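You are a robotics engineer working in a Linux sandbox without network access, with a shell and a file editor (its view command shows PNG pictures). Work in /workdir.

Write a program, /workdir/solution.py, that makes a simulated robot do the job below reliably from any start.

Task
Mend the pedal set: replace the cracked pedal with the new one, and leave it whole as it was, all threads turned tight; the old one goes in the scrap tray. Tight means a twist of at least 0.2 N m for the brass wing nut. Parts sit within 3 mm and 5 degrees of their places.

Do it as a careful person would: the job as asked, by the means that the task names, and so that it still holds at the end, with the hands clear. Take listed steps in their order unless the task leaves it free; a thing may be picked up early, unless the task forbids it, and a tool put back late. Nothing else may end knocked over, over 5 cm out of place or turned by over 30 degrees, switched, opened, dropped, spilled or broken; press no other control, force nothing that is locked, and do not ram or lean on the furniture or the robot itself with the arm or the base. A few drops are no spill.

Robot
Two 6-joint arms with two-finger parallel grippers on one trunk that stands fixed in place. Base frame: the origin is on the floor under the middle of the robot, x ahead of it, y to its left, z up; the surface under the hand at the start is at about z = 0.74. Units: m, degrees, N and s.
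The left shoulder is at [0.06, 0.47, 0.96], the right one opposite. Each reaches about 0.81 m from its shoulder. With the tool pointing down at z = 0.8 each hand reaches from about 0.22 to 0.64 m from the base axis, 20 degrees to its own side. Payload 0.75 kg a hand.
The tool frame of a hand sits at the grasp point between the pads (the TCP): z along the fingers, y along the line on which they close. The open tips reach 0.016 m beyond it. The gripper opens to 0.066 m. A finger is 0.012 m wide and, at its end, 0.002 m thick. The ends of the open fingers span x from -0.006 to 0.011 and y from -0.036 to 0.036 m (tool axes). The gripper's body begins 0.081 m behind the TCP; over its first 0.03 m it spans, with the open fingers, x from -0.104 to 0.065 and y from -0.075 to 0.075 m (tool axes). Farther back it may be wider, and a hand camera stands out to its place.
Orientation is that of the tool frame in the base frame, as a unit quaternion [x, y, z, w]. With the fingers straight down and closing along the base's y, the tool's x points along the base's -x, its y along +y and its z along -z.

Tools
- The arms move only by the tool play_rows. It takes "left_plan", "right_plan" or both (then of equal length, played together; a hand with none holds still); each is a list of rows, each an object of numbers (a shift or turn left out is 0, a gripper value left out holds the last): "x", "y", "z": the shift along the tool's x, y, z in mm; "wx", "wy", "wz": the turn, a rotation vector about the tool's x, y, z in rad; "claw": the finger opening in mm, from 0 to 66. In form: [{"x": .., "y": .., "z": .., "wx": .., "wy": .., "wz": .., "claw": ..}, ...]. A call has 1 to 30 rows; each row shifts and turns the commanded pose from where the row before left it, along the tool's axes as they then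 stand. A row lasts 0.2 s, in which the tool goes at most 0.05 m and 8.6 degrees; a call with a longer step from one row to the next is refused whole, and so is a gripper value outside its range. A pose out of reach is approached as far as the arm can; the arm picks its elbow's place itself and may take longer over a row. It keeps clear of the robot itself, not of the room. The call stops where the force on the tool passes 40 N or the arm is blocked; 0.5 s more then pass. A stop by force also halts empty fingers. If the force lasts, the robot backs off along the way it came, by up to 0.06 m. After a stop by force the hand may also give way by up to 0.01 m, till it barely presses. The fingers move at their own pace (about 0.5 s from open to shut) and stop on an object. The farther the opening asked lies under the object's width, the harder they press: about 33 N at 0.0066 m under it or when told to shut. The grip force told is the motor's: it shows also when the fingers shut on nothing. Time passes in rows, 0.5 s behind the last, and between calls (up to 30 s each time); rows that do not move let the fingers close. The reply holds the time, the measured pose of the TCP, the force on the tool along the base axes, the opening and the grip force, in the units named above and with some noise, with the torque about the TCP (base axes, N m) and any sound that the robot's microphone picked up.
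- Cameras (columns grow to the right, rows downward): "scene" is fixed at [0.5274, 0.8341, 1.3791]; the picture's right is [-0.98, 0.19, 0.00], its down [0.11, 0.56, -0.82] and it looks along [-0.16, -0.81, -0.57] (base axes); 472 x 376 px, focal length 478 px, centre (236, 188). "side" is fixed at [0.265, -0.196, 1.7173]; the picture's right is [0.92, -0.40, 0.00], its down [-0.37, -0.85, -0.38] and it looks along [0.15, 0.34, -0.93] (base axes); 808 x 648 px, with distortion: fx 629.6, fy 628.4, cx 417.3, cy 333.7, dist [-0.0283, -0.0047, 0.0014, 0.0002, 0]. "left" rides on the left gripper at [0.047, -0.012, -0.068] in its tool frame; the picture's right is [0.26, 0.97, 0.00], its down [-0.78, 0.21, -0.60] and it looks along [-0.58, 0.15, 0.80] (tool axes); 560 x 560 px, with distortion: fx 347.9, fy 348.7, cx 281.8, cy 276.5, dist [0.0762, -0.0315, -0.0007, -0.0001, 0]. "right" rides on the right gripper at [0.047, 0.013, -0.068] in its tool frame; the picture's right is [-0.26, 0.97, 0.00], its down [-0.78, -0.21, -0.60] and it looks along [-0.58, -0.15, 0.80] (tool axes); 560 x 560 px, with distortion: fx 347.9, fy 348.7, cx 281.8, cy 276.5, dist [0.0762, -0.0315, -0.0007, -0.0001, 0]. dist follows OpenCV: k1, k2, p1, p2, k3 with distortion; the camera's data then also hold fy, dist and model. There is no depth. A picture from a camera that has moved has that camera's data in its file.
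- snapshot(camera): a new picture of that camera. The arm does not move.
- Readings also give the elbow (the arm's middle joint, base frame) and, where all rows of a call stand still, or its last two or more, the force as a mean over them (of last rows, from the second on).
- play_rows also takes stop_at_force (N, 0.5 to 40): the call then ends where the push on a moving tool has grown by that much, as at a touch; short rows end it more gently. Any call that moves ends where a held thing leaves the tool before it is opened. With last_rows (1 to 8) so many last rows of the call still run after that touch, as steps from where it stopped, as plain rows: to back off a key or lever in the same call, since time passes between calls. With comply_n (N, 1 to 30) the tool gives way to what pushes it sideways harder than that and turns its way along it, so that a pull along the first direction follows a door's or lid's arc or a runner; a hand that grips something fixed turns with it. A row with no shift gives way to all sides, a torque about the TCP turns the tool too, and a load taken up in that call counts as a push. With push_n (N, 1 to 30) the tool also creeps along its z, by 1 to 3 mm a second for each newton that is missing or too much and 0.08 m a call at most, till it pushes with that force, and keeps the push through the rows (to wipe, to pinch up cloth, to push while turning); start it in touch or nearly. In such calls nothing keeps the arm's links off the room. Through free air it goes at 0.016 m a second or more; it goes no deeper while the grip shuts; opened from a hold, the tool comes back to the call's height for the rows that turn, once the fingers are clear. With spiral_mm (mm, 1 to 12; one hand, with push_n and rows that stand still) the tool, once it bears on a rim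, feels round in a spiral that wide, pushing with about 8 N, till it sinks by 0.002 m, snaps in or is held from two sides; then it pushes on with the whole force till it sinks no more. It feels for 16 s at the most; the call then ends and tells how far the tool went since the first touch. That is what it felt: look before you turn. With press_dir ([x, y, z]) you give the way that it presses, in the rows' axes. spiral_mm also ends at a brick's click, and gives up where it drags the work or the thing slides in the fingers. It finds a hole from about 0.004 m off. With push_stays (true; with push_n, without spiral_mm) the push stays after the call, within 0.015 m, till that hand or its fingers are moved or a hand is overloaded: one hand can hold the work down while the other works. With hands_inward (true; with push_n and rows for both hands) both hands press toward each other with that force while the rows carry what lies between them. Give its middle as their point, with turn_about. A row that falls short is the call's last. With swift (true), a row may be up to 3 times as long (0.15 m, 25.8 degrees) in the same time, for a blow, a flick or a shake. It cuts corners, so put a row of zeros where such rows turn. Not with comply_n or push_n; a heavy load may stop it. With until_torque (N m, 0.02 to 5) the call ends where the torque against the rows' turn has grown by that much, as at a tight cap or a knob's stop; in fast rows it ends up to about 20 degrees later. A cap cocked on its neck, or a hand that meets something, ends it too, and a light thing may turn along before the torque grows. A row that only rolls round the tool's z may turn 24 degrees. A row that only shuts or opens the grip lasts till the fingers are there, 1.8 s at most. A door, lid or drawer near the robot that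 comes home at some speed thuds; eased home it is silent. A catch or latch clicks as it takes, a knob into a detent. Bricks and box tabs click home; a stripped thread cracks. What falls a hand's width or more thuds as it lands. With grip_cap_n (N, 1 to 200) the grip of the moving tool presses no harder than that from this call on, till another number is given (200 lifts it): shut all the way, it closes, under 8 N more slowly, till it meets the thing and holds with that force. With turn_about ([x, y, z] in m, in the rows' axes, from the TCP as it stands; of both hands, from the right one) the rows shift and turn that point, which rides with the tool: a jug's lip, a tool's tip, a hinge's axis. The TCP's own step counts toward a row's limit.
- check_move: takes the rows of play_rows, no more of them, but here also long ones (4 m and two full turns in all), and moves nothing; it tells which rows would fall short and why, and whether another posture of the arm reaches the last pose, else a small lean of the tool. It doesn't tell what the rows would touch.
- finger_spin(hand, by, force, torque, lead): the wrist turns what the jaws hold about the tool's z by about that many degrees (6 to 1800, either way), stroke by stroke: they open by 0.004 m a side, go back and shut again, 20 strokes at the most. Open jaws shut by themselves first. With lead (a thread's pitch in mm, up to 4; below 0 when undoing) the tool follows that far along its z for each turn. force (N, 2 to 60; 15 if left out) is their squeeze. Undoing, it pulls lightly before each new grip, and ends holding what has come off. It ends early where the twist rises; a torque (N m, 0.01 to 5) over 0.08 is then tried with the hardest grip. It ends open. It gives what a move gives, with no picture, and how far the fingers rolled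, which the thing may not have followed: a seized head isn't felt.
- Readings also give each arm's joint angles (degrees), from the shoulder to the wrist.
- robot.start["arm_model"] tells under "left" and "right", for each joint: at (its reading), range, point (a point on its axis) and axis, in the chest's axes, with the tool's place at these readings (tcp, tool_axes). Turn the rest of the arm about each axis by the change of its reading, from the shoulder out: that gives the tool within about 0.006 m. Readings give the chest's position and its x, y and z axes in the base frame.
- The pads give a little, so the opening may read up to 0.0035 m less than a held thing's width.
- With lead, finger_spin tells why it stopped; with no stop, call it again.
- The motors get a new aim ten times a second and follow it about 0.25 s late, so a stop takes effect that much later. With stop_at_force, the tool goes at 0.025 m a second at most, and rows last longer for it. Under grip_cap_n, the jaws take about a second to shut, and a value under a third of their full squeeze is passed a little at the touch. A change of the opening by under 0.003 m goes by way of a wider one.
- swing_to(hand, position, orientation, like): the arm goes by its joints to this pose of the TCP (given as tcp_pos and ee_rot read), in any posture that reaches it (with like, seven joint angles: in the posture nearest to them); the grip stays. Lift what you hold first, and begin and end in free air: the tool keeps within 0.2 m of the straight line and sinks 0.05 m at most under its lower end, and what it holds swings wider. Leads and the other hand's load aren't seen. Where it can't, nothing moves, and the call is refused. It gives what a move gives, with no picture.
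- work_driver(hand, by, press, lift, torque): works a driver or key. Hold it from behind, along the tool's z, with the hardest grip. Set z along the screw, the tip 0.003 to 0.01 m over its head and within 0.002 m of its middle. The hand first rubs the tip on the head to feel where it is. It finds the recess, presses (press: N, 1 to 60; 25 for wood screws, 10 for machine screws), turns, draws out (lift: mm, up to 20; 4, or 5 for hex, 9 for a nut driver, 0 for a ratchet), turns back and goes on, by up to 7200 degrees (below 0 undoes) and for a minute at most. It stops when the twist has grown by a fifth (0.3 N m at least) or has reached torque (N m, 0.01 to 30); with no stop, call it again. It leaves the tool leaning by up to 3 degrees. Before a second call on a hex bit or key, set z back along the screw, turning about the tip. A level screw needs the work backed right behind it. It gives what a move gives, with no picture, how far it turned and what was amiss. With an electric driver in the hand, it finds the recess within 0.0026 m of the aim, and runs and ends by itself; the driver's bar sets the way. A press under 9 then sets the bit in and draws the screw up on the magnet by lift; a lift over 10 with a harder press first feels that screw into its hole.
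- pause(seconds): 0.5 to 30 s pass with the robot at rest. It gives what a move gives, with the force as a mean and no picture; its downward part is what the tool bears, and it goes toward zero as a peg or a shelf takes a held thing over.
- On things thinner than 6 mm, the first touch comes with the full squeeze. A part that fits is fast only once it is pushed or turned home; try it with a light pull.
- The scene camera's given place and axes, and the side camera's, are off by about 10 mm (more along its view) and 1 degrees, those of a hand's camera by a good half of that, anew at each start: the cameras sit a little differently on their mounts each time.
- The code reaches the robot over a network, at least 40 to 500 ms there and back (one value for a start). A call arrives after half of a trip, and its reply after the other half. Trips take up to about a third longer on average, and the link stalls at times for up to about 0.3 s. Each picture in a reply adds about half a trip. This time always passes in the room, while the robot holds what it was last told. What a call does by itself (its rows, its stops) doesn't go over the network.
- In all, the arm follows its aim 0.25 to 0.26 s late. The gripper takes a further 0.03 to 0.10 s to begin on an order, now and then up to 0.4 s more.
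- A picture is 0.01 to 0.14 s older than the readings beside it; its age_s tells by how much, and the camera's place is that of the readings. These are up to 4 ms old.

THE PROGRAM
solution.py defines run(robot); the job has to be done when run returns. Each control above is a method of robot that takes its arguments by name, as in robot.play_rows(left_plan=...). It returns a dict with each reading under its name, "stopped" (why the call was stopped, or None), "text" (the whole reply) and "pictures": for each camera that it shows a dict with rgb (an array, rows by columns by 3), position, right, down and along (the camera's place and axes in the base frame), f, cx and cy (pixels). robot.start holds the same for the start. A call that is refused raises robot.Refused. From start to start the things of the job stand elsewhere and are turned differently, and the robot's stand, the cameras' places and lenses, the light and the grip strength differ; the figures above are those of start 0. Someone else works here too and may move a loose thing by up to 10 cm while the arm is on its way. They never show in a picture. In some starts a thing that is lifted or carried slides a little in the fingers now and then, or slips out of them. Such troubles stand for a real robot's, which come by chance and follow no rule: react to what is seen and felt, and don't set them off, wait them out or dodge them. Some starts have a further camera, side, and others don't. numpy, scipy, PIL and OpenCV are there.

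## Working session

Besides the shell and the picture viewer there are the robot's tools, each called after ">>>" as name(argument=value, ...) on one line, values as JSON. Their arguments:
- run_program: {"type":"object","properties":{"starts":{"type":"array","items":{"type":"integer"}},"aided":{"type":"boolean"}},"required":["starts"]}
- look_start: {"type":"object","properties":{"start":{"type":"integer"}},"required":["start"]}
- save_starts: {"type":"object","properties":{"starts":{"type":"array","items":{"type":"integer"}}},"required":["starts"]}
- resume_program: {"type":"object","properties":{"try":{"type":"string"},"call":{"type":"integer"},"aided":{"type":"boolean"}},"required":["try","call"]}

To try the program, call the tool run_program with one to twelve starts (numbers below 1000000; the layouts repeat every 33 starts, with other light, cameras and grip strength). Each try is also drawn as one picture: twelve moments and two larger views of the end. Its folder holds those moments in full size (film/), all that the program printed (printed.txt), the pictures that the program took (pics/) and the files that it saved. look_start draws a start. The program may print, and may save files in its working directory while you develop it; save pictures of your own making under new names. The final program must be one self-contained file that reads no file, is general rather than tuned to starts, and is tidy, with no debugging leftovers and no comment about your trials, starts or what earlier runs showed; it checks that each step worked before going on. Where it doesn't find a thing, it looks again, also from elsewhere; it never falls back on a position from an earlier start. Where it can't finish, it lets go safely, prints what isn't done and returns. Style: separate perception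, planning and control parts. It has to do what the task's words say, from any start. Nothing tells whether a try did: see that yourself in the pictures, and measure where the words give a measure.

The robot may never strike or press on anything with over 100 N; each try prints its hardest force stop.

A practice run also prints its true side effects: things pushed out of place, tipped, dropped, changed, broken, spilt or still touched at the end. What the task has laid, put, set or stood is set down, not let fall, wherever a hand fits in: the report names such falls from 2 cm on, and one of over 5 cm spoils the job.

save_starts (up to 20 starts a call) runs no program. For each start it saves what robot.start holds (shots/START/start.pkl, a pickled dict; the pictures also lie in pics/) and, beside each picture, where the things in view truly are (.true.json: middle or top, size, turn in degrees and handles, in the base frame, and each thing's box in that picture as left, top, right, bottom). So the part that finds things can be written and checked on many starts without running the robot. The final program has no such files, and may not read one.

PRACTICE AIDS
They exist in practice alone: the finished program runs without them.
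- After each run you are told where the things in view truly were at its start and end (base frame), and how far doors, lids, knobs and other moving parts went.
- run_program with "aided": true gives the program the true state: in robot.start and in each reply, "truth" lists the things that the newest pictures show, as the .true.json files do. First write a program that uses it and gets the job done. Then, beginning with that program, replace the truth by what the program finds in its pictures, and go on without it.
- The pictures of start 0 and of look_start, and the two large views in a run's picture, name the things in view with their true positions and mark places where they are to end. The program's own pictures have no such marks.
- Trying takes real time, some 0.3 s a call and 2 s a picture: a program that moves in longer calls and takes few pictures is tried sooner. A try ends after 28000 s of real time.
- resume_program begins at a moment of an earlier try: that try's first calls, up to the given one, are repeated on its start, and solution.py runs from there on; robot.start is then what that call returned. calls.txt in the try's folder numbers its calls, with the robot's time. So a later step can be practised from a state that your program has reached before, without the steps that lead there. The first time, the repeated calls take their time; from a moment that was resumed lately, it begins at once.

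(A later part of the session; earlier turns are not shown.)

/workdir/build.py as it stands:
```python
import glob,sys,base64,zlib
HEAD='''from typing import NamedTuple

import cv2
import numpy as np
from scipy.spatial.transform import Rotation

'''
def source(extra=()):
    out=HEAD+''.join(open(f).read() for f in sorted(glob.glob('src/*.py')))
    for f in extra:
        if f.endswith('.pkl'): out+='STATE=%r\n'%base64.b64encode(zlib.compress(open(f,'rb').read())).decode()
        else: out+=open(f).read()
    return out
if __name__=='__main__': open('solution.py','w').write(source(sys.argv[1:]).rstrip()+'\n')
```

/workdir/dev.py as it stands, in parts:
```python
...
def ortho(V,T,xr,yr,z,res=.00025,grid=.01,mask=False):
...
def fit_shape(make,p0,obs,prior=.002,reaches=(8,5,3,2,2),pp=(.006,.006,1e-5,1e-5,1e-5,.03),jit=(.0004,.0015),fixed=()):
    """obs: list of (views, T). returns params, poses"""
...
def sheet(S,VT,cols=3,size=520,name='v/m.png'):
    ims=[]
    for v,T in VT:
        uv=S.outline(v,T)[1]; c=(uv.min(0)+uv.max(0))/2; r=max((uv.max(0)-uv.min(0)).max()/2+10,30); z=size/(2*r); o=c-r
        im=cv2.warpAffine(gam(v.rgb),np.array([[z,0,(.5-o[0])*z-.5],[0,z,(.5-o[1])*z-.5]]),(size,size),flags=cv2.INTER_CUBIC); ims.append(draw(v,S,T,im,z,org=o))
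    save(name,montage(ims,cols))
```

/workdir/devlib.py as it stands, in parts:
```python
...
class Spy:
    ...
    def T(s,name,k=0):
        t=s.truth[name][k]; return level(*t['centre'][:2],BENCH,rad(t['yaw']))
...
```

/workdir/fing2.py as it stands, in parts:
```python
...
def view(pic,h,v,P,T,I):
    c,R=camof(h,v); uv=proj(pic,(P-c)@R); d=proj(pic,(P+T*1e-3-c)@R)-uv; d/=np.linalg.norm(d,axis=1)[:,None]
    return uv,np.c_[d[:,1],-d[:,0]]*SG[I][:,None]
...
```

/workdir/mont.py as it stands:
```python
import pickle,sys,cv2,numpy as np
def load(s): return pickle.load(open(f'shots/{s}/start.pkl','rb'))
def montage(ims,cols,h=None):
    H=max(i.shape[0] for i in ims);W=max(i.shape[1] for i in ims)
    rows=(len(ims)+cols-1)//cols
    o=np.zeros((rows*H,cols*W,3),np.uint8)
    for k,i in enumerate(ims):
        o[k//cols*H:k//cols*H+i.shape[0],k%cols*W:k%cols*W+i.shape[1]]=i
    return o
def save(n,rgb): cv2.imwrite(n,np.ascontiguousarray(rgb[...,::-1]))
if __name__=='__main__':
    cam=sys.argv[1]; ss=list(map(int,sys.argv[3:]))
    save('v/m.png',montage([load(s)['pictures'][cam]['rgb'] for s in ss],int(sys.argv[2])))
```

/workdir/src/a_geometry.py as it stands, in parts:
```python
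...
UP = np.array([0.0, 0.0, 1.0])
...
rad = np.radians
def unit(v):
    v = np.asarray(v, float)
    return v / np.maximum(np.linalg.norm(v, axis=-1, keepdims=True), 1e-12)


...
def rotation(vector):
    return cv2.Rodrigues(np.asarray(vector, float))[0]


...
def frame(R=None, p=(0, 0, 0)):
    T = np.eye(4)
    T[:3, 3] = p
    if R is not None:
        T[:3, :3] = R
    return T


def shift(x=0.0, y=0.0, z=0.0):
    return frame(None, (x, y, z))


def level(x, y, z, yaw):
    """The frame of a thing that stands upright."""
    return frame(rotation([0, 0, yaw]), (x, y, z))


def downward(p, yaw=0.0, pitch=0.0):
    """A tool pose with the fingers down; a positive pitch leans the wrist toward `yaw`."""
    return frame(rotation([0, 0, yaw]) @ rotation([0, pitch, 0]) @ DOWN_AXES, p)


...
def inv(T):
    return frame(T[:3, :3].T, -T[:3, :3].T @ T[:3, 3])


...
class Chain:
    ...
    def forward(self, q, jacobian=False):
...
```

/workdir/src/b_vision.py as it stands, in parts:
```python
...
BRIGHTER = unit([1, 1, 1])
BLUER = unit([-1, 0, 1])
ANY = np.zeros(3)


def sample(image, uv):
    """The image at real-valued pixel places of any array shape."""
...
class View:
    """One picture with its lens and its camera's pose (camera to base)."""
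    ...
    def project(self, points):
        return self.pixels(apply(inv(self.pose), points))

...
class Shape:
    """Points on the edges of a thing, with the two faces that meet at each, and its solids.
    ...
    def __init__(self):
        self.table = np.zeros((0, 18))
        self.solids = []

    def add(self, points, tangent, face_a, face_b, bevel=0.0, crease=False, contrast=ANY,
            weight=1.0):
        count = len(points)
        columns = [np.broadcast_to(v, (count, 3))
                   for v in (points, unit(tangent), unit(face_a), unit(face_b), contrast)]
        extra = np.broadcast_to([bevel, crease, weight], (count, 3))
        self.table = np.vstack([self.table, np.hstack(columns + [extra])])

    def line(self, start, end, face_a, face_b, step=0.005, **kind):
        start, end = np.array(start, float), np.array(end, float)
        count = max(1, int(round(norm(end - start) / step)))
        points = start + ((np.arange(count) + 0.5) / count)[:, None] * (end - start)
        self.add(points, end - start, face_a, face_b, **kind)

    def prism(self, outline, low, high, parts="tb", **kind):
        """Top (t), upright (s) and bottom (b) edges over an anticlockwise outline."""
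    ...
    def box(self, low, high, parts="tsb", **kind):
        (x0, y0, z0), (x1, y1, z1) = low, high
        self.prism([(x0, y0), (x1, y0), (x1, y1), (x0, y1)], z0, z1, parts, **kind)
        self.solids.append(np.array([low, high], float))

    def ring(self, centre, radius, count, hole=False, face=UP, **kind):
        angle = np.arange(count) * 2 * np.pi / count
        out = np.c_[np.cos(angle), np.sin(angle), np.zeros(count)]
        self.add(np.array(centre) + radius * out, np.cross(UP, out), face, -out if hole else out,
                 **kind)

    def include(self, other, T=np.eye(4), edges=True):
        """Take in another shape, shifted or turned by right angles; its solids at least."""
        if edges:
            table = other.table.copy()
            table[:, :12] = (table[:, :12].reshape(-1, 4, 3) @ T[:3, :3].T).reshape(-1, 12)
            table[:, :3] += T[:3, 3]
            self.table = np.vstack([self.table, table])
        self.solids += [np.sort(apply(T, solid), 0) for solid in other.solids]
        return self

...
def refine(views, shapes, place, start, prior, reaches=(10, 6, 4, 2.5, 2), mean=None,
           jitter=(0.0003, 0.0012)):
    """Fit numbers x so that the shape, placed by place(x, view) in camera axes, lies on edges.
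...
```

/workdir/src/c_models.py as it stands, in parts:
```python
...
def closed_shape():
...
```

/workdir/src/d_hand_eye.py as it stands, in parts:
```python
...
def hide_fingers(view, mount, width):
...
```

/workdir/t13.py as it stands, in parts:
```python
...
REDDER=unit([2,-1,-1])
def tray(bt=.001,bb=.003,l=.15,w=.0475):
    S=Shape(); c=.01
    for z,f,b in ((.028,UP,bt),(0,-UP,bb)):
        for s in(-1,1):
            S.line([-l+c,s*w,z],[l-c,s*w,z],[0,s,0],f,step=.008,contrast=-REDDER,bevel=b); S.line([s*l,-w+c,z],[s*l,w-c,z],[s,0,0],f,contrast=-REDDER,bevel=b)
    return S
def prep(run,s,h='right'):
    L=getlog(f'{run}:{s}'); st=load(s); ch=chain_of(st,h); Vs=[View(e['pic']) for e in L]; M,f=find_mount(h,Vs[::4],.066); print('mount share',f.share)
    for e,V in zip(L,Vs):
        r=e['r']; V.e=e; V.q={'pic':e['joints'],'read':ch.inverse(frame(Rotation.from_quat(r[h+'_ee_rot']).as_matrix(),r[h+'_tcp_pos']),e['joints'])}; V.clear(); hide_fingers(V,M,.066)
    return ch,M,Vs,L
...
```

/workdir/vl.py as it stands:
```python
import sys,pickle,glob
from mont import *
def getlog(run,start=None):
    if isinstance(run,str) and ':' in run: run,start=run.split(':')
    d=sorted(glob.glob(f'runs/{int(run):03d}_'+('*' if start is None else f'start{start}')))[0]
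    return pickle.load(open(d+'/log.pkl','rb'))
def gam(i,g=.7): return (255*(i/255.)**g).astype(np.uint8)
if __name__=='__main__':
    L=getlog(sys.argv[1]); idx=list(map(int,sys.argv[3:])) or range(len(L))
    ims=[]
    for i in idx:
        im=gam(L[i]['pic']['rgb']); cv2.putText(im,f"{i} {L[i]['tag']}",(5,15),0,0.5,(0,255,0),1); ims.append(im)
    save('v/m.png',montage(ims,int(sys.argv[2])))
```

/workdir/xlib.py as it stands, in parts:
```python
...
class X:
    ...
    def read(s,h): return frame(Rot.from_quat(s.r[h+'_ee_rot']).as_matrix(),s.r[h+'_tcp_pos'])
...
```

View /workdir/start0/pics/000_side.png

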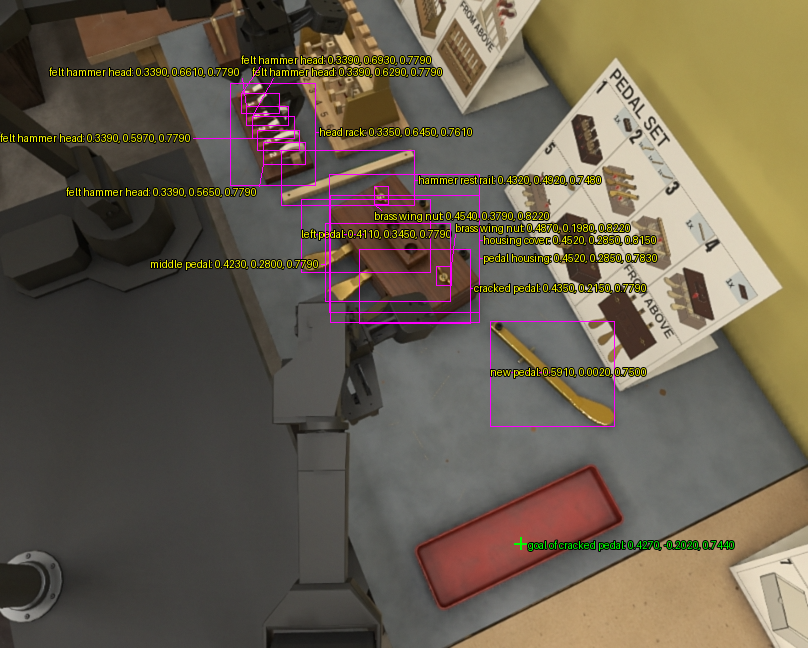

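View /workdir/start0/pics/000_scene.png

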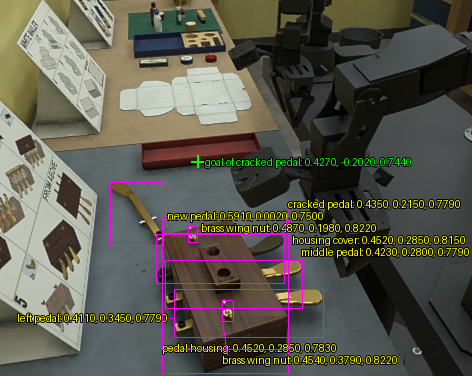

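```bash
cd /workdir && cat > t15.py <<'E'
from t13 import *
obs=[]
def tray2(l,w,h,l0,w0,bt=.001,bb=.001):
    S=Shape()
    for z,f,b,a,c in ((h,UP,bt,l,w),(0,-UP,bb,l0,w0)):
        for s in(-1,1):
            S.line([-.138,s*c,z],[.138,s*c,z],[0,s,0],f,step=.008,contrast=-REDDER,bevel=b); S.line([s*a,-.035,z],[s*a,.035,z],[s,0,0],f,contrast=-REDDER,bevel=b)
    return S
for s in (6,24):
    ch,M,Vs,L=prep(15,s); mode='read'
    tr=[t for e in L for t in e['truth'] if t['name']=='housing cover'][0]; x0=[*tr['centre'][:2],rad(tr['yaw'])]
    def place(x,V): return inv(ch.forward(V.q[mode]+x[:6])@M)@level(x[6],x[7],.74,x[8])
    f=refine(Vs[:22],closed_shape(),place,np.r_[np.zeros(6),x0],np.r_[rad([1e-4,.3,.3,1.5,1.5,2.5]),.02,.02,.05],reaches=(30,24,16,10,6,4,2.5,2))
    print(np.degrees(f.x[:6]),f.share,(f.x[6:]-x0)*1e3)
    for V in Vs: V.pose=ch.forward(V.q[mode]+f.x[:6])@M
    tr=[t for e in L for t in e['truth'] if t['name']=='scrap tray'][0]; T=level(*tr['centre'][:2],.74,rad(tr['yaw']+90)); print(tr)
    g=refine(Vs[22:],tray(),lambda x,v:inv(v.pose)@T@level(x[0],x[1],0,x[2]),np.zeros(3),[.01,.01,.05],reaches=(20,12,8,4)); T=T@level(*g.x[:2],0,g.x[2]); obs.append((Vs[22:],T))
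p,Ts,VT=fit_shape(tray2,dict(l=.15,w=.0475,h=.026,l0=.15,w0=.0475),obs,reaches=(6,5,4,3,2,2),pp=(.006,.006,.003,1e-5,1e-5,.03))
print([T[:3,3] for T in Ts])
sheet(tray2(**p),[VT[i] for i in (0,2,5,13,15,20)],3)
E
python3 t15.py
```

```text
mount share 0.9634317862165963
[ 0.     0.252 -0.574  0.457 -0.649 -2.973] 0.9199172576832151 [4.906 2.163 5.857]
{'name': 'scrap tray', 'centre': [0.477, -0.352, 0.754], 'size': [0.095, 0.3, 0.028], 'yaw': -90.0, 'tilt': 0, 'foot_top_z': [0.74, 0.768]}
mount share 0.946236559139785
[-0.    -0.158  0.398  0.906  1.679 -2.506] 0.8943063856558666 [-9.224  4.143  8.198]
{'name': 'scrap tray', 'centre': [0.477, -0.252, 0.754], 'size': [0.095, 0.3, 0.028], 'yaw': -90.0, 'tilt': 0, 'foot_top_z': [0.74, 0.768]}
l=150.71(0.17) w=47.79(0.06) h=21.41(0.26) l0=150.00(2.00) w0=47.58(0.10)
shares [0.92  0.962 0.988 1.    1.    0.963 0.893 1.    1.    0.988 1.    0.975 0.954 1.    0.915 0.967 1.    1.    1.    1.    0.9   1.    0.864 0.935]
[array([ 0.482, -0.351,  0.744]), array([ 0.469, -0.249,  0.744])]
```

View /workdir/v/m.png

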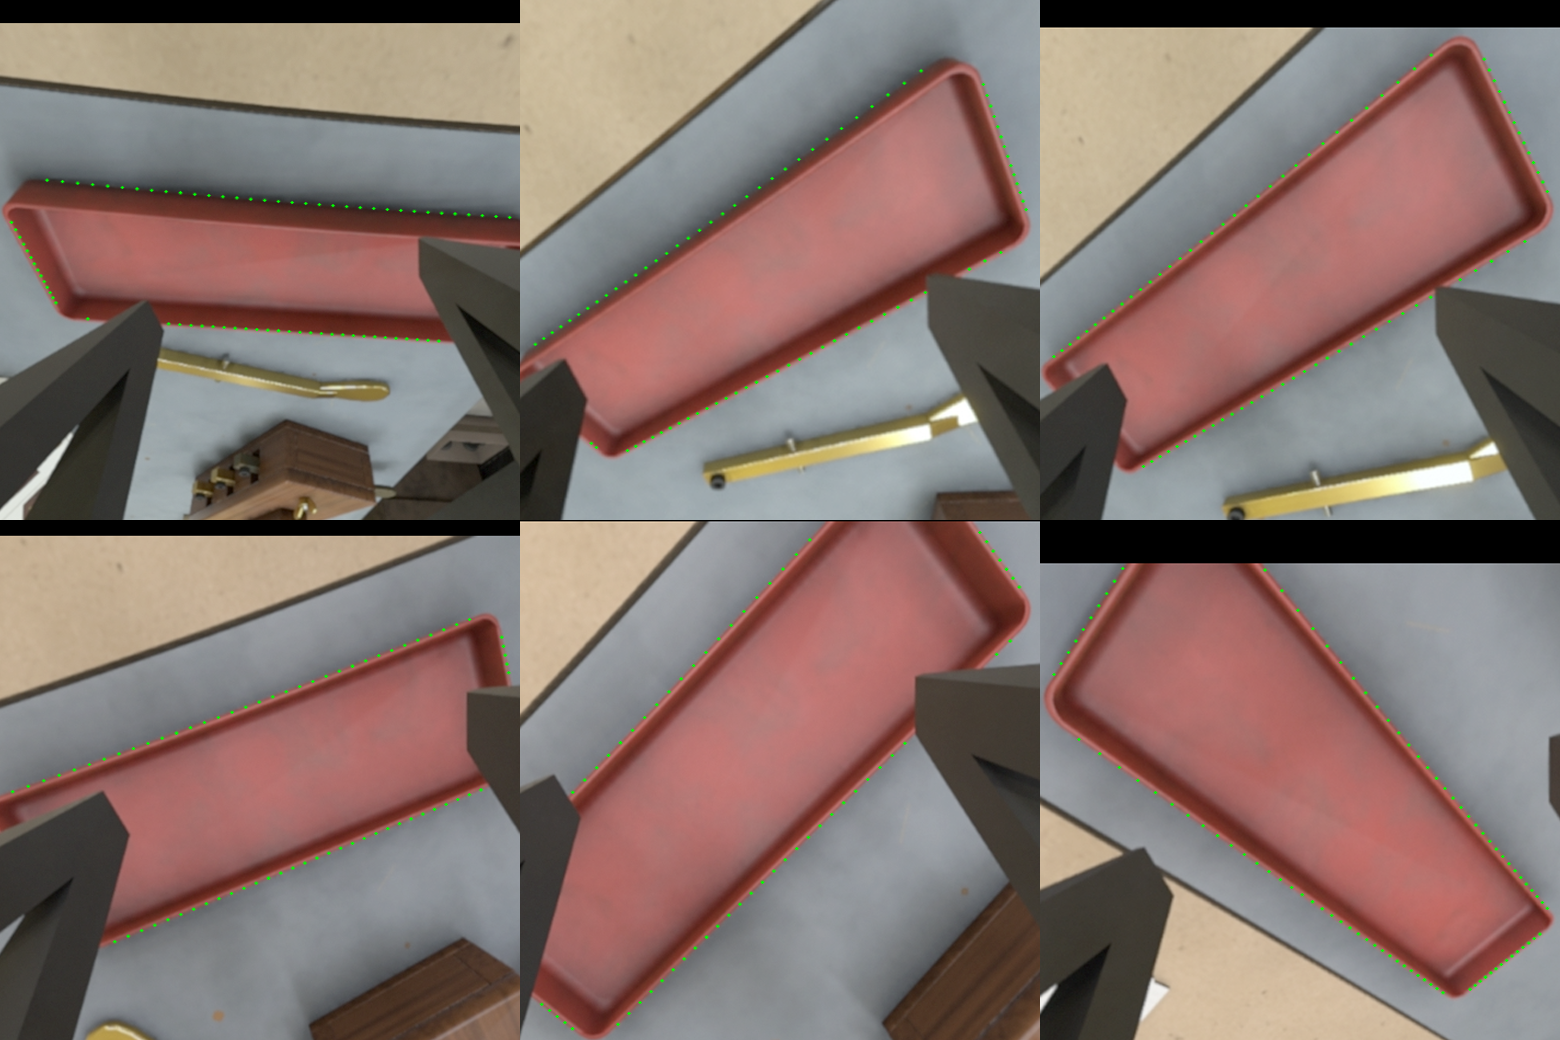

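```bash
cd /workdir && python3 - <<'E'
from dev import *
ims=[getlog(13)[i]['pic']['rgb'] for i in (1,2,4,9,11,14)]+[getlog(11)[i]['pic']['rgb'] for i in (6,13)]
save('v/m.png',montage([cv2.resize(i,(400,400),interpolation=cv2.INTER_AREA) for i in ims],4))
E
```

```text
(no output)
```

View /workdir/v/m.png

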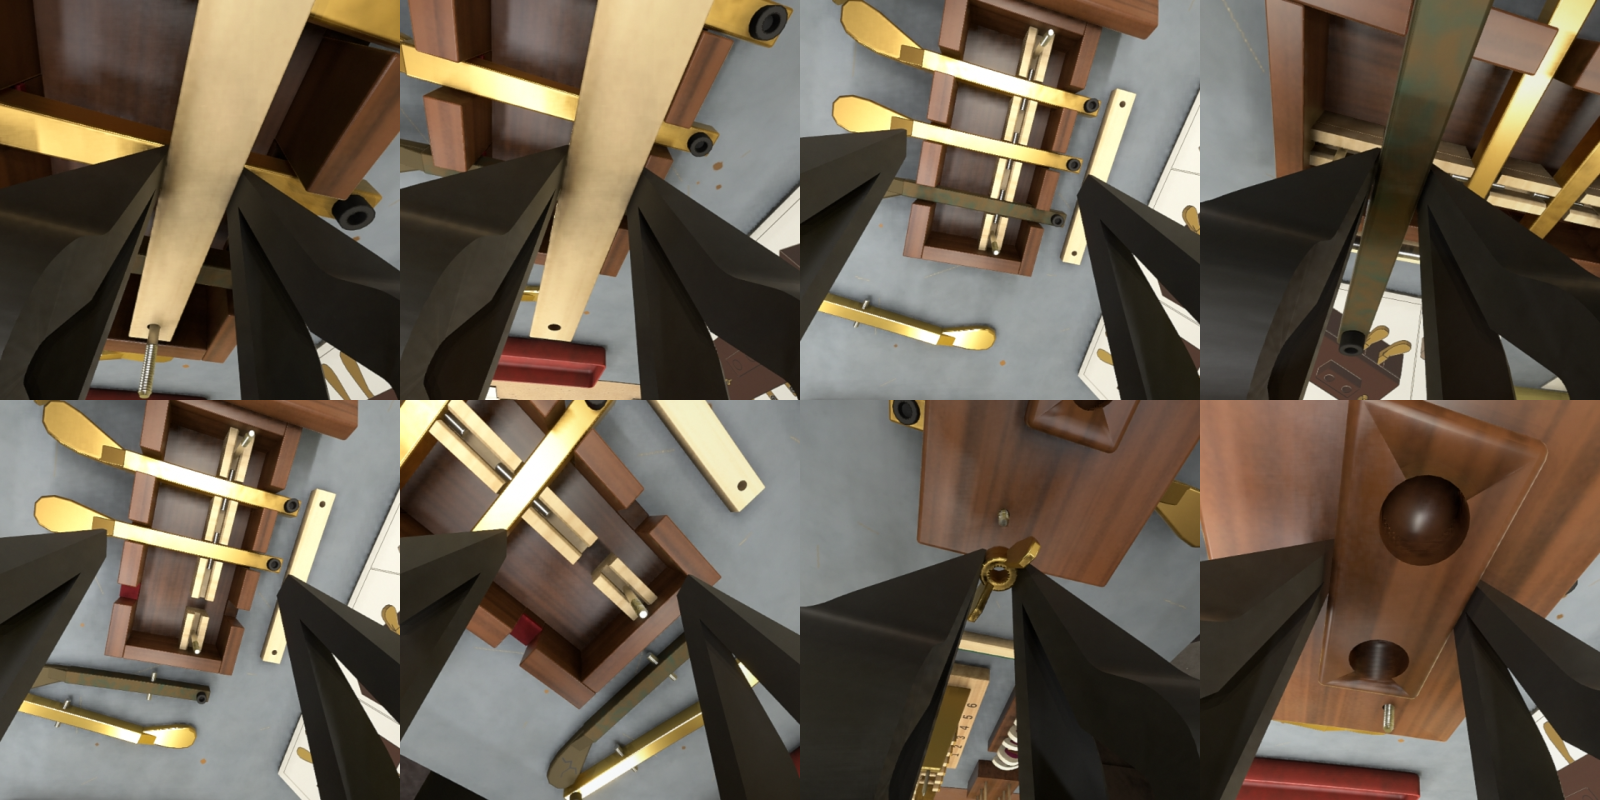

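```bash
cd /workdir && python3 - <<'E'
from dev import *
for s in range(33):
    th={}
    for f in glob.glob(f'shots/{s}/pics/*.true.json'):
        for t in json.load(open(f))['things']: th[(t['name'],tuple(t.get('centre',t.get('top'))))]=t
    if s==0:
        for k,t in th.items(): print({a:b for a,b in t.items() if a!='box'})
    print(s,[(t['centre'],t['yaw']) for k,t in th.items() if 'leaflet' in k[0] and abs(k[1][1])<.5],[(t['centre'][:2],t['yaw']) for k,t in th.items() if 'rail' in k[0] and 'rest' in k[0]])
st=load(0); print(st['arm_model']['left']['range'])
E
```

```text
{'name': 'pedal housing', 'centre': [0.452, 0.285, 0.783], 'size': [0.25, 0.136, 0.086], 'yaw': -80.0, 'tilt': 0, 'foot_top_z': [0.74, 0.825]}
{'name': 'left pedal', 'centre': [0.411, 0.345, 0.779], 'size': [0.051, 0.246, 0.021], 'yaw': -80.0, 'tilt': 0, 'foot_top_z': [0.769, 0.79]}
{'name': 'middle pedal', 'centre': [0.423, 0.28, 0.779], 'size': [0.038, 0.246, 0.021], 'yaw': -80.0, 'tilt': 0, 'foot_top_z': [0.769, 0.79]}
{'name': 'new pedal', 'centre': [0.591, 0.002, 0.75], 'size': [0.051, 0.246, 0.021], 'yaw': 20.0, 'tilt': 0, 'foot_top_z': [0.74, 0.761]}
{'name': 'housing cover', 'centre': [0.452, 0.285, 0.815], 'size': [0.25, 0.135, 0.038], 'yaw': -80.0, 'tilt': 0, 'foot_top_z': [0.796, 0.834]}
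{'name': 'brass wing nut', 'centre': [0.454, 0.379, 0.822], 'size': [0.038, 0.014, 0.019], 'yaw': -80.0, 'tilt': 0, 'foot_top_z': [0.812, 0.831]}
{'name': 'brass wing nut', 'centre': [0.487, 0.198, 0.822], 'size': [0.038, 0.014, 0.019], 'yaw': -80.0, 'tilt': 0, 'foot_top_z': [0.812, 0.831]}
{'name': 'cracked pedal', 'centre': [0.435, 0.215, 0.779], 'size': [0.051, 0.246, 0.021], 'yaw': -80.0, 'tilt': 0, 'foot_top_z': [0.769, 0.79]}
{'name': 'brass scrap', 'top': [0.427, -0.202, 0.744], 'size': [0.089, 0.294], 'yaw': -90.0}
{'name': 'felt hammer head', 'centre': [0.339, 0.565, 0.779], 'size': [0.01, 0.077, 0.029], 'yaw': -90.0, 'tilt': 0, 'foot_top_z': [0.765, 0.794]}
{'name': 'felt hammer head', 'centre': [0.339, 0.597, 0.779], 'size': [0.01, 0.077, 0.019], 'yaw': -90.0, 'tilt': 0, 'foot_top_z': [0.77, 0.789]}
{'name': 'hammer rest rail', 'centre': [0.432, 0.492, 0.748], 'size': [0.256, 0.02, 0.016], 'yaw': -1.0, 'tilt': 0, 'foot_top_z': [0.74, 0.756]}
{'name': 'felt hammer head', 'centre': [0.339, 0.629, 0.779], 'size': [0.01, 0.077, 0.026], 'yaw': -90.0, 'tilt': 0, 'foot_top_z': [0.767, 0.792]}
{'name': 'felt hammer head', 'centre': [0.339, 0.661, 0.779], 'size': [0.01, 0.077, 0.016], 'yaw': -90.0, 'tilt': 0, 'foot_top_z': [0.771, 0.787]}
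{'name': 'head rack', 'centre': [0.335, 0.645, 0.761], 'size': [0.21, 0.095, 0.042], 'yaw': -90.0, 'tilt': 0, 'foot_top_z': [0.74, 0.782]}
{'name': 'felt hammer head', 'centre': [0.339, 0.693, 0.779], 'size': [0.01, 0.077, 0.032], 'yaw': -90.0, 'tilt': 0, 'foot_top_z': [0.763, 0.795]}
0 [] [([0.432, 0.492], -1.0)]
1 [] [([0.432, 0.492], -1.0)]
2 [([0.74, 0.013, 0.873], -85.0)] [([0.432, 0.442], -1.0)]
3 [] [([0.482, 0.342], -1.0)]
4 [] [([0.432, 0.442], -1.0)]
5 [([0.733, 0.138, 0.873], -88.0)] [([0.432, 0.442], -1.0)]
6 [] []
7 [] [([0.482, 0.492], -1.0)]
8 [] [([0.532, 0.392], -1.0)]
9 [] [([0.432, 0.492], -1.0)]
10 [] [([0.532, 0.392], -1.0)]
11 [([0.739, -0.061, 0.873], -89.0)] [([0.432, 0.392], -1.0)]
12 [] [([0.482, 0.392], -1.0)]
13 [] [([0.482, 0.342], -1.0)]
14 [] [([0.432, 0.442], -1.0)]
15 [] []
16 [] [([0.432, 0.392], -1.0)]
17 [([0.773, 0.138, 0.873], -90.0)] [([0.432, 0.492], -1.0)]
18 [] [([0.482, 0.442], -1.0)]
19 [] [([0.432, 0.392], -1.0)]
20 [] [([0.482, 0.492], -1.0)]
21 [] [([0.482, 0.442], -1.0)]
22 [] [([0.532, 0.442], -1.0)]
23 [] [([0.432, 0.442], -1.0)]
24 [] []
25 [] [([0.482, 0.442], -1.0)]
26 [] [([0.432, 0.392], -1.0)]
27 [] [([0.482, 0.492], -1.0)]
28 [] [([0.432, 0.492], -1.0)]
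29 [] [([0.482, 0.492], -1.0)]
30 [([0.741, 0.038, 0.873], -92.0)] [([0.432, 0.392], -1.0)]
31 [] [([0.432, 0.392], -1.0)]
32 [] [([0.482, 0.442], -1.0)]
[[-175.0, 175.0], [-104.0, 70.0], [0.0, 0.0], [2.0, 178.0], [-175.0, 175.0], [-105.0, 126.0], [-175.0, 175.0]]
```

```bash
cd /workdir && python3 - <<'E'
from dev import *
ims=[]
for s in range(33):
    st=load(s); V=View(st['pictures']['side']); 
    im=ortho(V,level(0,0,0,-np.pi/2),(-.65,.55),(.15,.9),.74,res=.004,grid=0).copy()
    for x in (.25,.62): cv2.line(im,(0,int((.9-x)/.004)),(400,int((.9-x)/.004)),(0,255,0),1)
    cv2.line(im,(int(.65/.004),0),(int(.65/.004),400),(0,255,0),1); cv2.putText(im,str(s),(3,14),0,.5,(255,0,0),2)
    ims.append(im)
save('v/m.png',montage(ims,5))
for f in glob.glob('shots/5/pics/*.true.json'):
    print([t for t in json.load(open(f))['things'] if t['name']=='leaflet'])
E
```

```text
[{'name': 'leaflet', 'centre': [0.733, 0.138, 0.873], 'size': [0.42, 0.193, 0.265], 'yaw': -88.0, 'tilt': 0, 'foot_top_z': [0.74, 1.005], 'box': [236, 19, 527, 239]}]
[{'name': 'leaflet', 'centre': [0.733, 0.138, 0.873], 'size': [0.42, 0.193, 0.265], 'yaw': -88.0, 'tilt': 0, 'foot_top_z': [0.74, 1.005], 'box': [0, 126, 140, 376]}]
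[{'name': 'leaflet', 'centre': [0.733, 0.138, 0.873], 'size': [0.42, 0.193, 0.265], 'yaw': -88.0, 'tilt': 0, 'foot_top_z': [0.74, 1.005], 'box': [333, 346, 569, 564]}]
[{'name': 'leaflet', 'centre': [0.733, 0.138, 0.873], 'size': [0.42, 0.193, 0.265], 'yaw': -88.0, 'tilt': 0, 'foot_top_z': [0.74, 1.005], 'box': [-6, 308, 361, 564]}]
```

View /workdir/v/m.png

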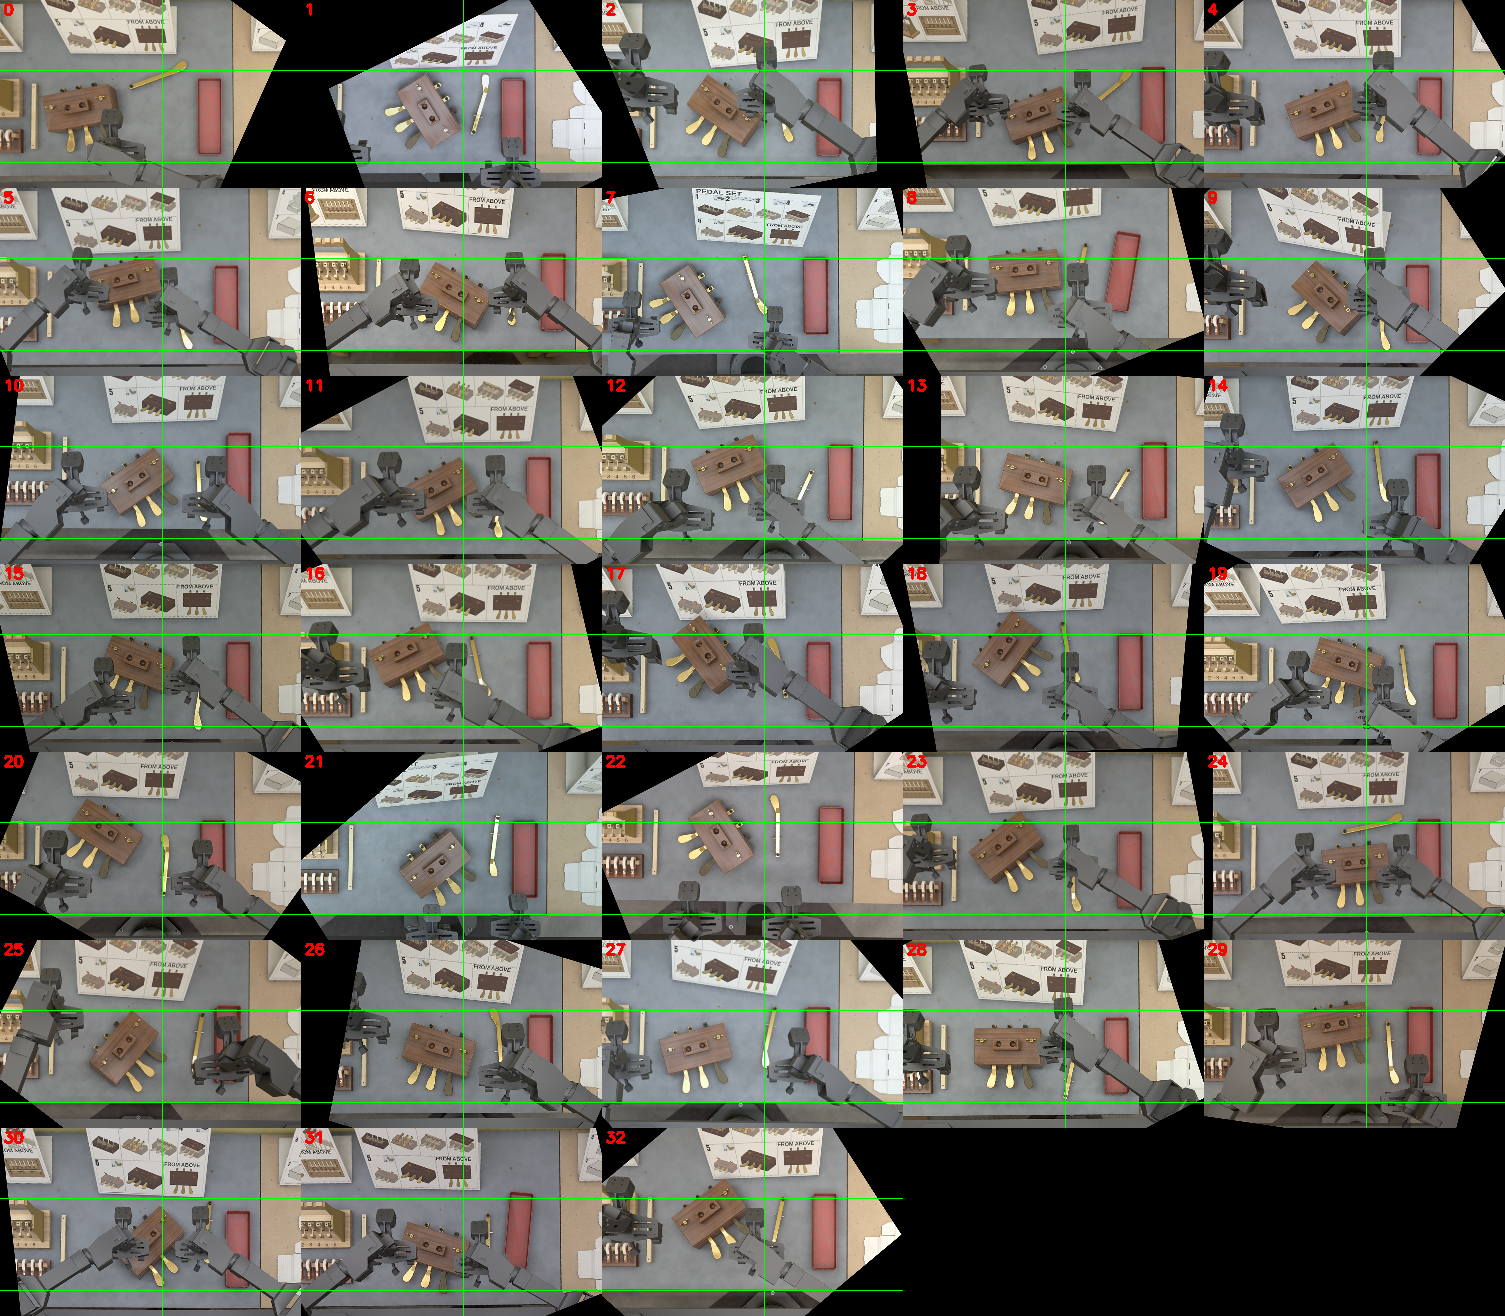

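```bash
cd /workdir && cat > src/c_models.py <<'E'
# ======================================================================================
# Perception: what the things look like
# ======================================================================================

# A finger's outline against the picture, as (x, distance out from the pad, z) in tool axes:
# across the tip, back along the pad's far side, and back along the near outer side.
FINGER_EDGES = np.array([[[0.0069, 0.0001, 0.0166], [-0.0041, 0.0001, 0.0163]],
                         [[-0.0022, 0.0001, 0.0158], [-0.0254, 0.0065, -0.0482]],
                         [[0.0080, 0.0025, 0.0158], [0.0175, 0.0225, -0.0312]]])
FINGER_TIP = 0.016
BENCH = 0.74

# The pedal set in its own frame: x to the player's right, y to the back, z up from the bench.
HALF_LENGTH, HALF_WIDTH = 0.125, 0.0675
PEDAL_SEAT, BAR_SEAT, RIM_TOP, COVER_TOP = 0.029, 0.044, 0.056, 0.072
STUD_TOP, HANDLE_TOP = 0.086, 0.0944
STUD_X, PIVOT_Y = 0.092, 0.018
SLOTS = (-0.06, 0.0, 0.06)
TRAY_FLOOR = 0.004


def camera_mount(hand):
    """Where a hand's camera is meant to sit (camera to tool)."""
    side = 1 if hand == "right" else -1
    along = unit([-0.5770, -0.1526 * side, 0.8023])
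    right = unit([-0.1526 * side, 0.5770, 0])
    return frame(np.stack([right, np.cross(along, right), along], 1),
                 [0.0474, 0.0125 * side, -0.0675])


def finger_edges(width, side):
    edges = FINGER_EDGES.copy()
    edges[..., 1] = side * (edges[..., 1] + width / 2)
    return edges


def finger_shape(width):
    shape = Shape()
    for side in (-1, 1):
        tip, far, near = finger_edges(width, side)
        inward = np.array([0, -side, 0])
        for edge, out, first, last, count in ((tip, inward, 0.15, 0.85, 6),
                                              (far, inward, 0.04, 1.0, 24),
                                              (near, np.array([1, 0, 0]), 0.04, 1.0, 20)):
            points = edge[0] + np.linspace(first, last, count)[:, None] * (edge[1] - edge[0])
            facing = unit([0.047, 0, -0.068] - points)
            shape.add(points, edge[1] - edge[0], facing, out, crease=True,
                      contrast=BRIGHTER)
    return shape


def circle(radius, count):
    angle = np.arange(count) * 2 * np.pi / count
    return radius * np.c_[np.cos(angle), np.sin(angle)]


def nut_shape():
    radius, height, thickness = 0.0065, 0.0098, 0.0014
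    shape = Shape()
    shape.ring([0, 0, height], radius, 20, bevel=0.0005, crease=True)
    shape.ring([0, 0, 0], radius, 20, face=-UP, bevel=0.0005)
    shape.ring([0, 0, height], 0.0034, 12, hole=True, crease=True, contrast=-BRIGHTER)
    shape.prism(circle(radius, 20), 0, height, "s", step=0.002)
    shape.box([-0.0055, -0.0055, 0], [0.0055, 0.0055, height], "")
    wing = Shape()
    wing.prism([(0.006, 0.003), (0.0118, 0.005), (0.0183, 0.0126), (0.0187, 0.017),
                (0.015, 0.0193), (0.010, 0.018), (0.0055, height)], -thickness, thickness,
               "tsb", step=0.002)
    wing.keep(wing.points[:, 0] > 0.0072)
    wing.box([0.006, 0.007, -thickness], [0.0175, 0.0175, thickness], "")
    for yaw in (0, np.pi):
        shape.include(wing, level(0, 0, 0, yaw) @ frame(rotation([np.pi / 2, 0, 0])))
    return shape


def pedal_shape():
    """The right-hand pedal; x = 0 runs along its shank, y is that of the housing."""
    shape = Shape()
    shape.box([-0.008, -0.082, 0], [0.008, 0.0933, 0.0125], "tb", bevel=0.0005, contrast=BLUER)
    shape.keep(shape.points[:, 1] > -0.081)
    shape.ring([0, 0.0822, 0.0205], 0.0067, 16, bevel=0.0005)
    shape.box([-0.005, 0.077, 0.0125], [0.005, 0.087, 0.0205], "")
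    pad = Shape()
    pad.prism([(-0.0073, -0.0823), (-0.0061, -0.121), (-0.0021, -0.1373), (0.0033, -0.1485),
               (0.0097, -0.1532), (0.0215, -0.1532), (0.030, -0.147), (0.0317, -0.1387),
               (0.0275, -0.1222), (0.0074, -0.0823)], 0, 0.0064, bevel=0.001, contrast=BLUER,
              step=0.004)
    pad.keep(pad.points[:, 1] < -0.1)
    for left, right, front, back in ((-0.007, 0.012, -0.102, -0.082),
                                     (-0.006, 0.022, -0.122, -0.102),
                                     (-0.003, 0.030, -0.140, -0.122),
                                     (0.003, 0.029, -0.152, -0.140)):
        pad.box([left, front, 0], [right, back, 0.0064], "")
    pin = Shape()
    pin.prism(circle(0.0025, 12), 0.009, 0.019, "ts", step=0.002)
    pin.box([-0.002, -0.002, 0.008], [0.002, 0.002, 0.0185], "")
    for side in (-1, 1):
        shape.include(pin, frame(rotation([0, side * np.pi / 2, 0]), [0, PIVOT_Y, 0.006]))
    return shape.include(pad)


def bar_shape():
    shape = Shape()
    shape.box([-0.106, -0.012, 0], [0.106, 0.012, 0.012], bevel=0.0003, contrast=-BRIGHTER,
              step=0.004)
    for x in (-STUD_X, STUD_X):
        shape.ring([x, 0, 0.012], 0.0033, 12, hole=True, crease=True, contrast=-BRIGHTER)
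    return shape


def cover_shape():
    top, handle = COVER_TOP - RIM_TOP, HANDLE_TOP - RIM_TOP
    shape = Shape()
    shape.box([-HALF_LENGTH, -HALF_WIDTH, 0], [HALF_LENGTH, HALF_WIDTH, top], "tb",
              bevel=0.0025, contrast=BLUER, step=0.006)
    shape.box([-0.0462, -0.021, top], [0.0462, 0.021, handle], "")
    for side in (-1, 1):
        shape.ring([side * 0.026, 0, handle], 0.0109, 24, hole=True, crease=True,
                   contrast=-BRIGHTER)
        shape.ring([side * STUD_X, PIVOT_Y, top], 0.0035, 12, hole=True, crease=True,
                   contrast=-BRIGHTER)
    return shape


def tray_shape():
    shape = Shape()
    for z, length, width, face in ((0.0254, 0.1507, 0.0478, UP), (0.004, 0.15, 0.0476, -UP)):
        for side in (-1, 1):
            shape.line([-0.138, side * width, z], [0.138, side * width, z], [0, side, 0], face,
                       step=0.008, contrast=-REDDER, bevel=0.001)
            shape.line([side * length, -0.035, z], [side * length, 0.035, z], [side, 0, 0], face,
                       contrast=-REDDER, bevel=0.001)
    shape.box([-0.15, -0.0475, 0.004], [0.15, 0.0475, 0.0254], "")
    return shape


def housing_shape(cover=True, bar=True, empty_slot=None):
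    """The housing with the parts that are in it."""
    shape = Shape()
    shape.prism([(-HALF_LENGTH, -HALF_WIDTH), (HALF_LENGTH, -HALF_WIDTH),
                 (HALF_LENGTH, HALF_WIDTH), (-HALF_LENGTH, HALF_WIDTH)], 0.0003, RIM_TOP, "sb",
                bevel=0.001, contrast=BLUER, step=0.006)
    for x in set(SLOTS) - {empty_slot}:
        shape.box([x - 0.008, -0.09, PEDAL_SEAT], [x + 0.008, 0.094, 0.043], "")
        shape.box([1.2 * x - 0.019, -0.153, PEDAL_SEAT], [1.2 * x + 0.019, -0.09, 0.038], "")
    for x in (-STUD_X, STUD_X):
        shape.box([x - 0.0025, PIVOT_Y - 0.0025, BAR_SEAT], [x + 0.0025, PIVOT_Y + 0.0025, STUD_TOP],
                  "")
    if cover:
        shape.box([-HALF_LENGTH, -HALF_WIDTH, 0], [HALF_LENGTH, HALF_WIDTH, RIM_TOP], "")
        lid = cover_shape()
        lid.keep((lid.points[:, 2] > 0.001) & (abs(abs(lid.points[:, 0]) - STUD_X)
                                               + abs(lid.points[:, 1] - PIVOT_Y) > 0.008))
        return shape.include(lid, shift(z=RIM_TOP))
    return shape.include(open_top_shape()).include(bar_shape() if bar else Shape(),
                                                   shift(0, PIVOT_Y, BAR_SEAT))


def open_top_shape():
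    """The slotted walls and the bearing blocks, as they show with the cover off."""
    def between_slots(end, gap):
        cuts = [-end] + [x + side * gap for x in SLOTS for side in (-1, 1)] + [end]
        return zip(cuts[::2], cuts[1::2])

    shape = Shape()
    for left, right in between_slots(HALF_LENGTH, 0.0097):
        for front, back in ((-HALF_WIDTH, -0.05), (0.0525, HALF_WIDTH)):
            shape.box([left, front, 0], [right, back, RIM_TOP], "t", crease=True, bevel=0.0005)
    for left, right in ((-HALF_LENGTH, -0.11), (0.11, HALF_LENGTH)):
        shape.box([left, -0.05, 0], [right, 0.0525, RIM_TOP], "t", crease=True, bevel=0.0005)
    x, y = abs(shape.points[:, :2]).T
    shape.keep((x < 0.111) | (x > HALF_LENGTH - 0.001) | (y > HALF_WIDTH - 0.001))
    for left, right in between_slots(0.1066, 0.0087):
        shape.box([left, 0.006, 0], [right, 0.03, 0.0435], "t", crease=True, contrast=-BRIGHTER,
                  step=0.004)
    shape.box([-HALF_LENGTH, -HALF_WIDTH, 0], [HALF_LENGTH, HALF_WIDTH, 0.012], "")
    return shape


class Kind(NamedTuple):
    """A kind of loose thing, and how the fingers hold it."""
    shape: Shape
    period: float                   # the turn after which it is the same
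    grip: np.ndarray = None         # the tool's pose in its frame
    width: float = 0.0              # the opening while it is held
    opening: float = 0.0            # the opening to come at it with


NUT = Kind(nut_shape(), np.pi, downward([0, 0, 0.0205]), 0.0125, 0.046)
PEDAL = Kind(pedal_shape(), 2 * np.pi, downward([0, -0.02, 0.018], -np.pi / 2), 0.0156, 0.036)
BAR = Kind(bar_shape(), np.pi, downward([0, 0, 0.0185]), 0.0232, 0.044)
COVER = Kind(cover_shape(), 2 * np.pi, downward([0, 0, 0.036]), 0.0418, 0.066)
HOUSING = Kind(housing_shape(), 2 * np.pi, shift(z=RIM_TOP) @ COVER.grip, 0.0418, 0.066)
TRAY = Kind(tray_shape(), np.pi)


E
python3 - <<'E'
import re
p='/workdir/src/b_vision.py'; s=open(p).read()
s=s.replace('''BLUER = unit([-1, 0, 1])
''','''BLUER = unit([-1, 0, 1])
REDDER = unit([2, -1, -1])
''')
s=s.replace('''        self.solids = []

    def add(''','''        self.solids = []

    @property
    def points(self):
        return self.table[:, :3]

    @property
    def corners(self):
        """The eight corners of each solid."""
        picks = np.array(list(np.ndindex(2, 2, 2)))
        return np.array([solid[picks, [0, 1, 2]] for solid in self.solids])

    def keep(self, which):
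        self.table = self.table[which]

    def add(''')
s=s.replace('''    def include(self, other, T=np.eye(4), edges=True):
        """Take in another shape, shifted or turned by right angles; its solids at least."""
        if edges:
            table = other.table.copy()
            table[:, :12] = (table[:, :12].reshape(-1, 4, 3) @ T[:3, :3].T).reshape(-1, 12)
            table[:, :3] += T[:3, 3]
            self.table = np.vstack([self.table, table])
''','''    def include(self, other, T=np.eye(4)):
        """Take in another shape, shifted or turned by right angles."""
        table = other.table.copy()
        table[:, :12] = (table[:, :12].reshape(-1, 4, 3) @ T[:3, :3].T).reshape(-1, 12)
        table[:, :3] += T[:3, 3]
        self.table = np.vstack([self.table, table])
''')
open(p,'w').write(s)
E
cat > t16.py <<'E'
from dev import *
ZONE=np.array([[.255,-.45],[.64,.5]])
def likeness(view):
    log=np.log(view.image+10); warmth=log[...,0]-log[...,2]; light=log.mean(2)
    grid=np.stack(np.meshgrid(np.arange(.26,.62,.006),np.arange(-.42,.45,.006),[BENCH]),-1).reshape(-1,3)
    uv=view.project(grid); uv=uv[sample(view.free,uv)>.9]; w,l=sample(warmth,uv),sample(light,uv)
    ok=(l>np.log(55))&(l<np.log(245)); w,l=w[ok],l[ok]
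    b=w<np.percentile(w,12)+.06; w0,l0=np.median(w[b]),np.median(l[b])
    return np.clip(np.minimum.reduce([(w0+.15-warmth)/.05,(l0+.42-light)/.08,(light-l0+1.0)/.15]),-1,1)*view.free,w0,np.exp(l0)-10
ims=[]
for s,h in [(s,('left','right')[s%2]) for s in (0,1,2,5,7,8,13,18,21,22,25,29)]:
    V=View(load(s)['pictures'][h]); hide_fingers(V,camera_mount(h),.066); m,w0,l0=likeness(V); print(s,'%.2f %.0f'%(w0,l0),end='; ')
    ims+=[cv2.resize(V.rgb,(260,260),interpolation=cv2.INTER_AREA),cv2.resize(np.dstack([(m*127+128).astype(np.uint8)]*3),(260,260),interpolation=cv2.INTER_AREA)]
save('v/m.png',montage(ims,6))
E
python3 t16.py
```

```text
0 0.02 79; 1 -0.11 122; 2 -0.14 135; 5 -0.06 131; 7 -0.21 126; 8 -0.09 107; 13 -0.04 125; 18 -0.10 139; 21 -0.17 106; 22 -0.08 112; 25 -0.16 132; 29 0.01 112; 
```

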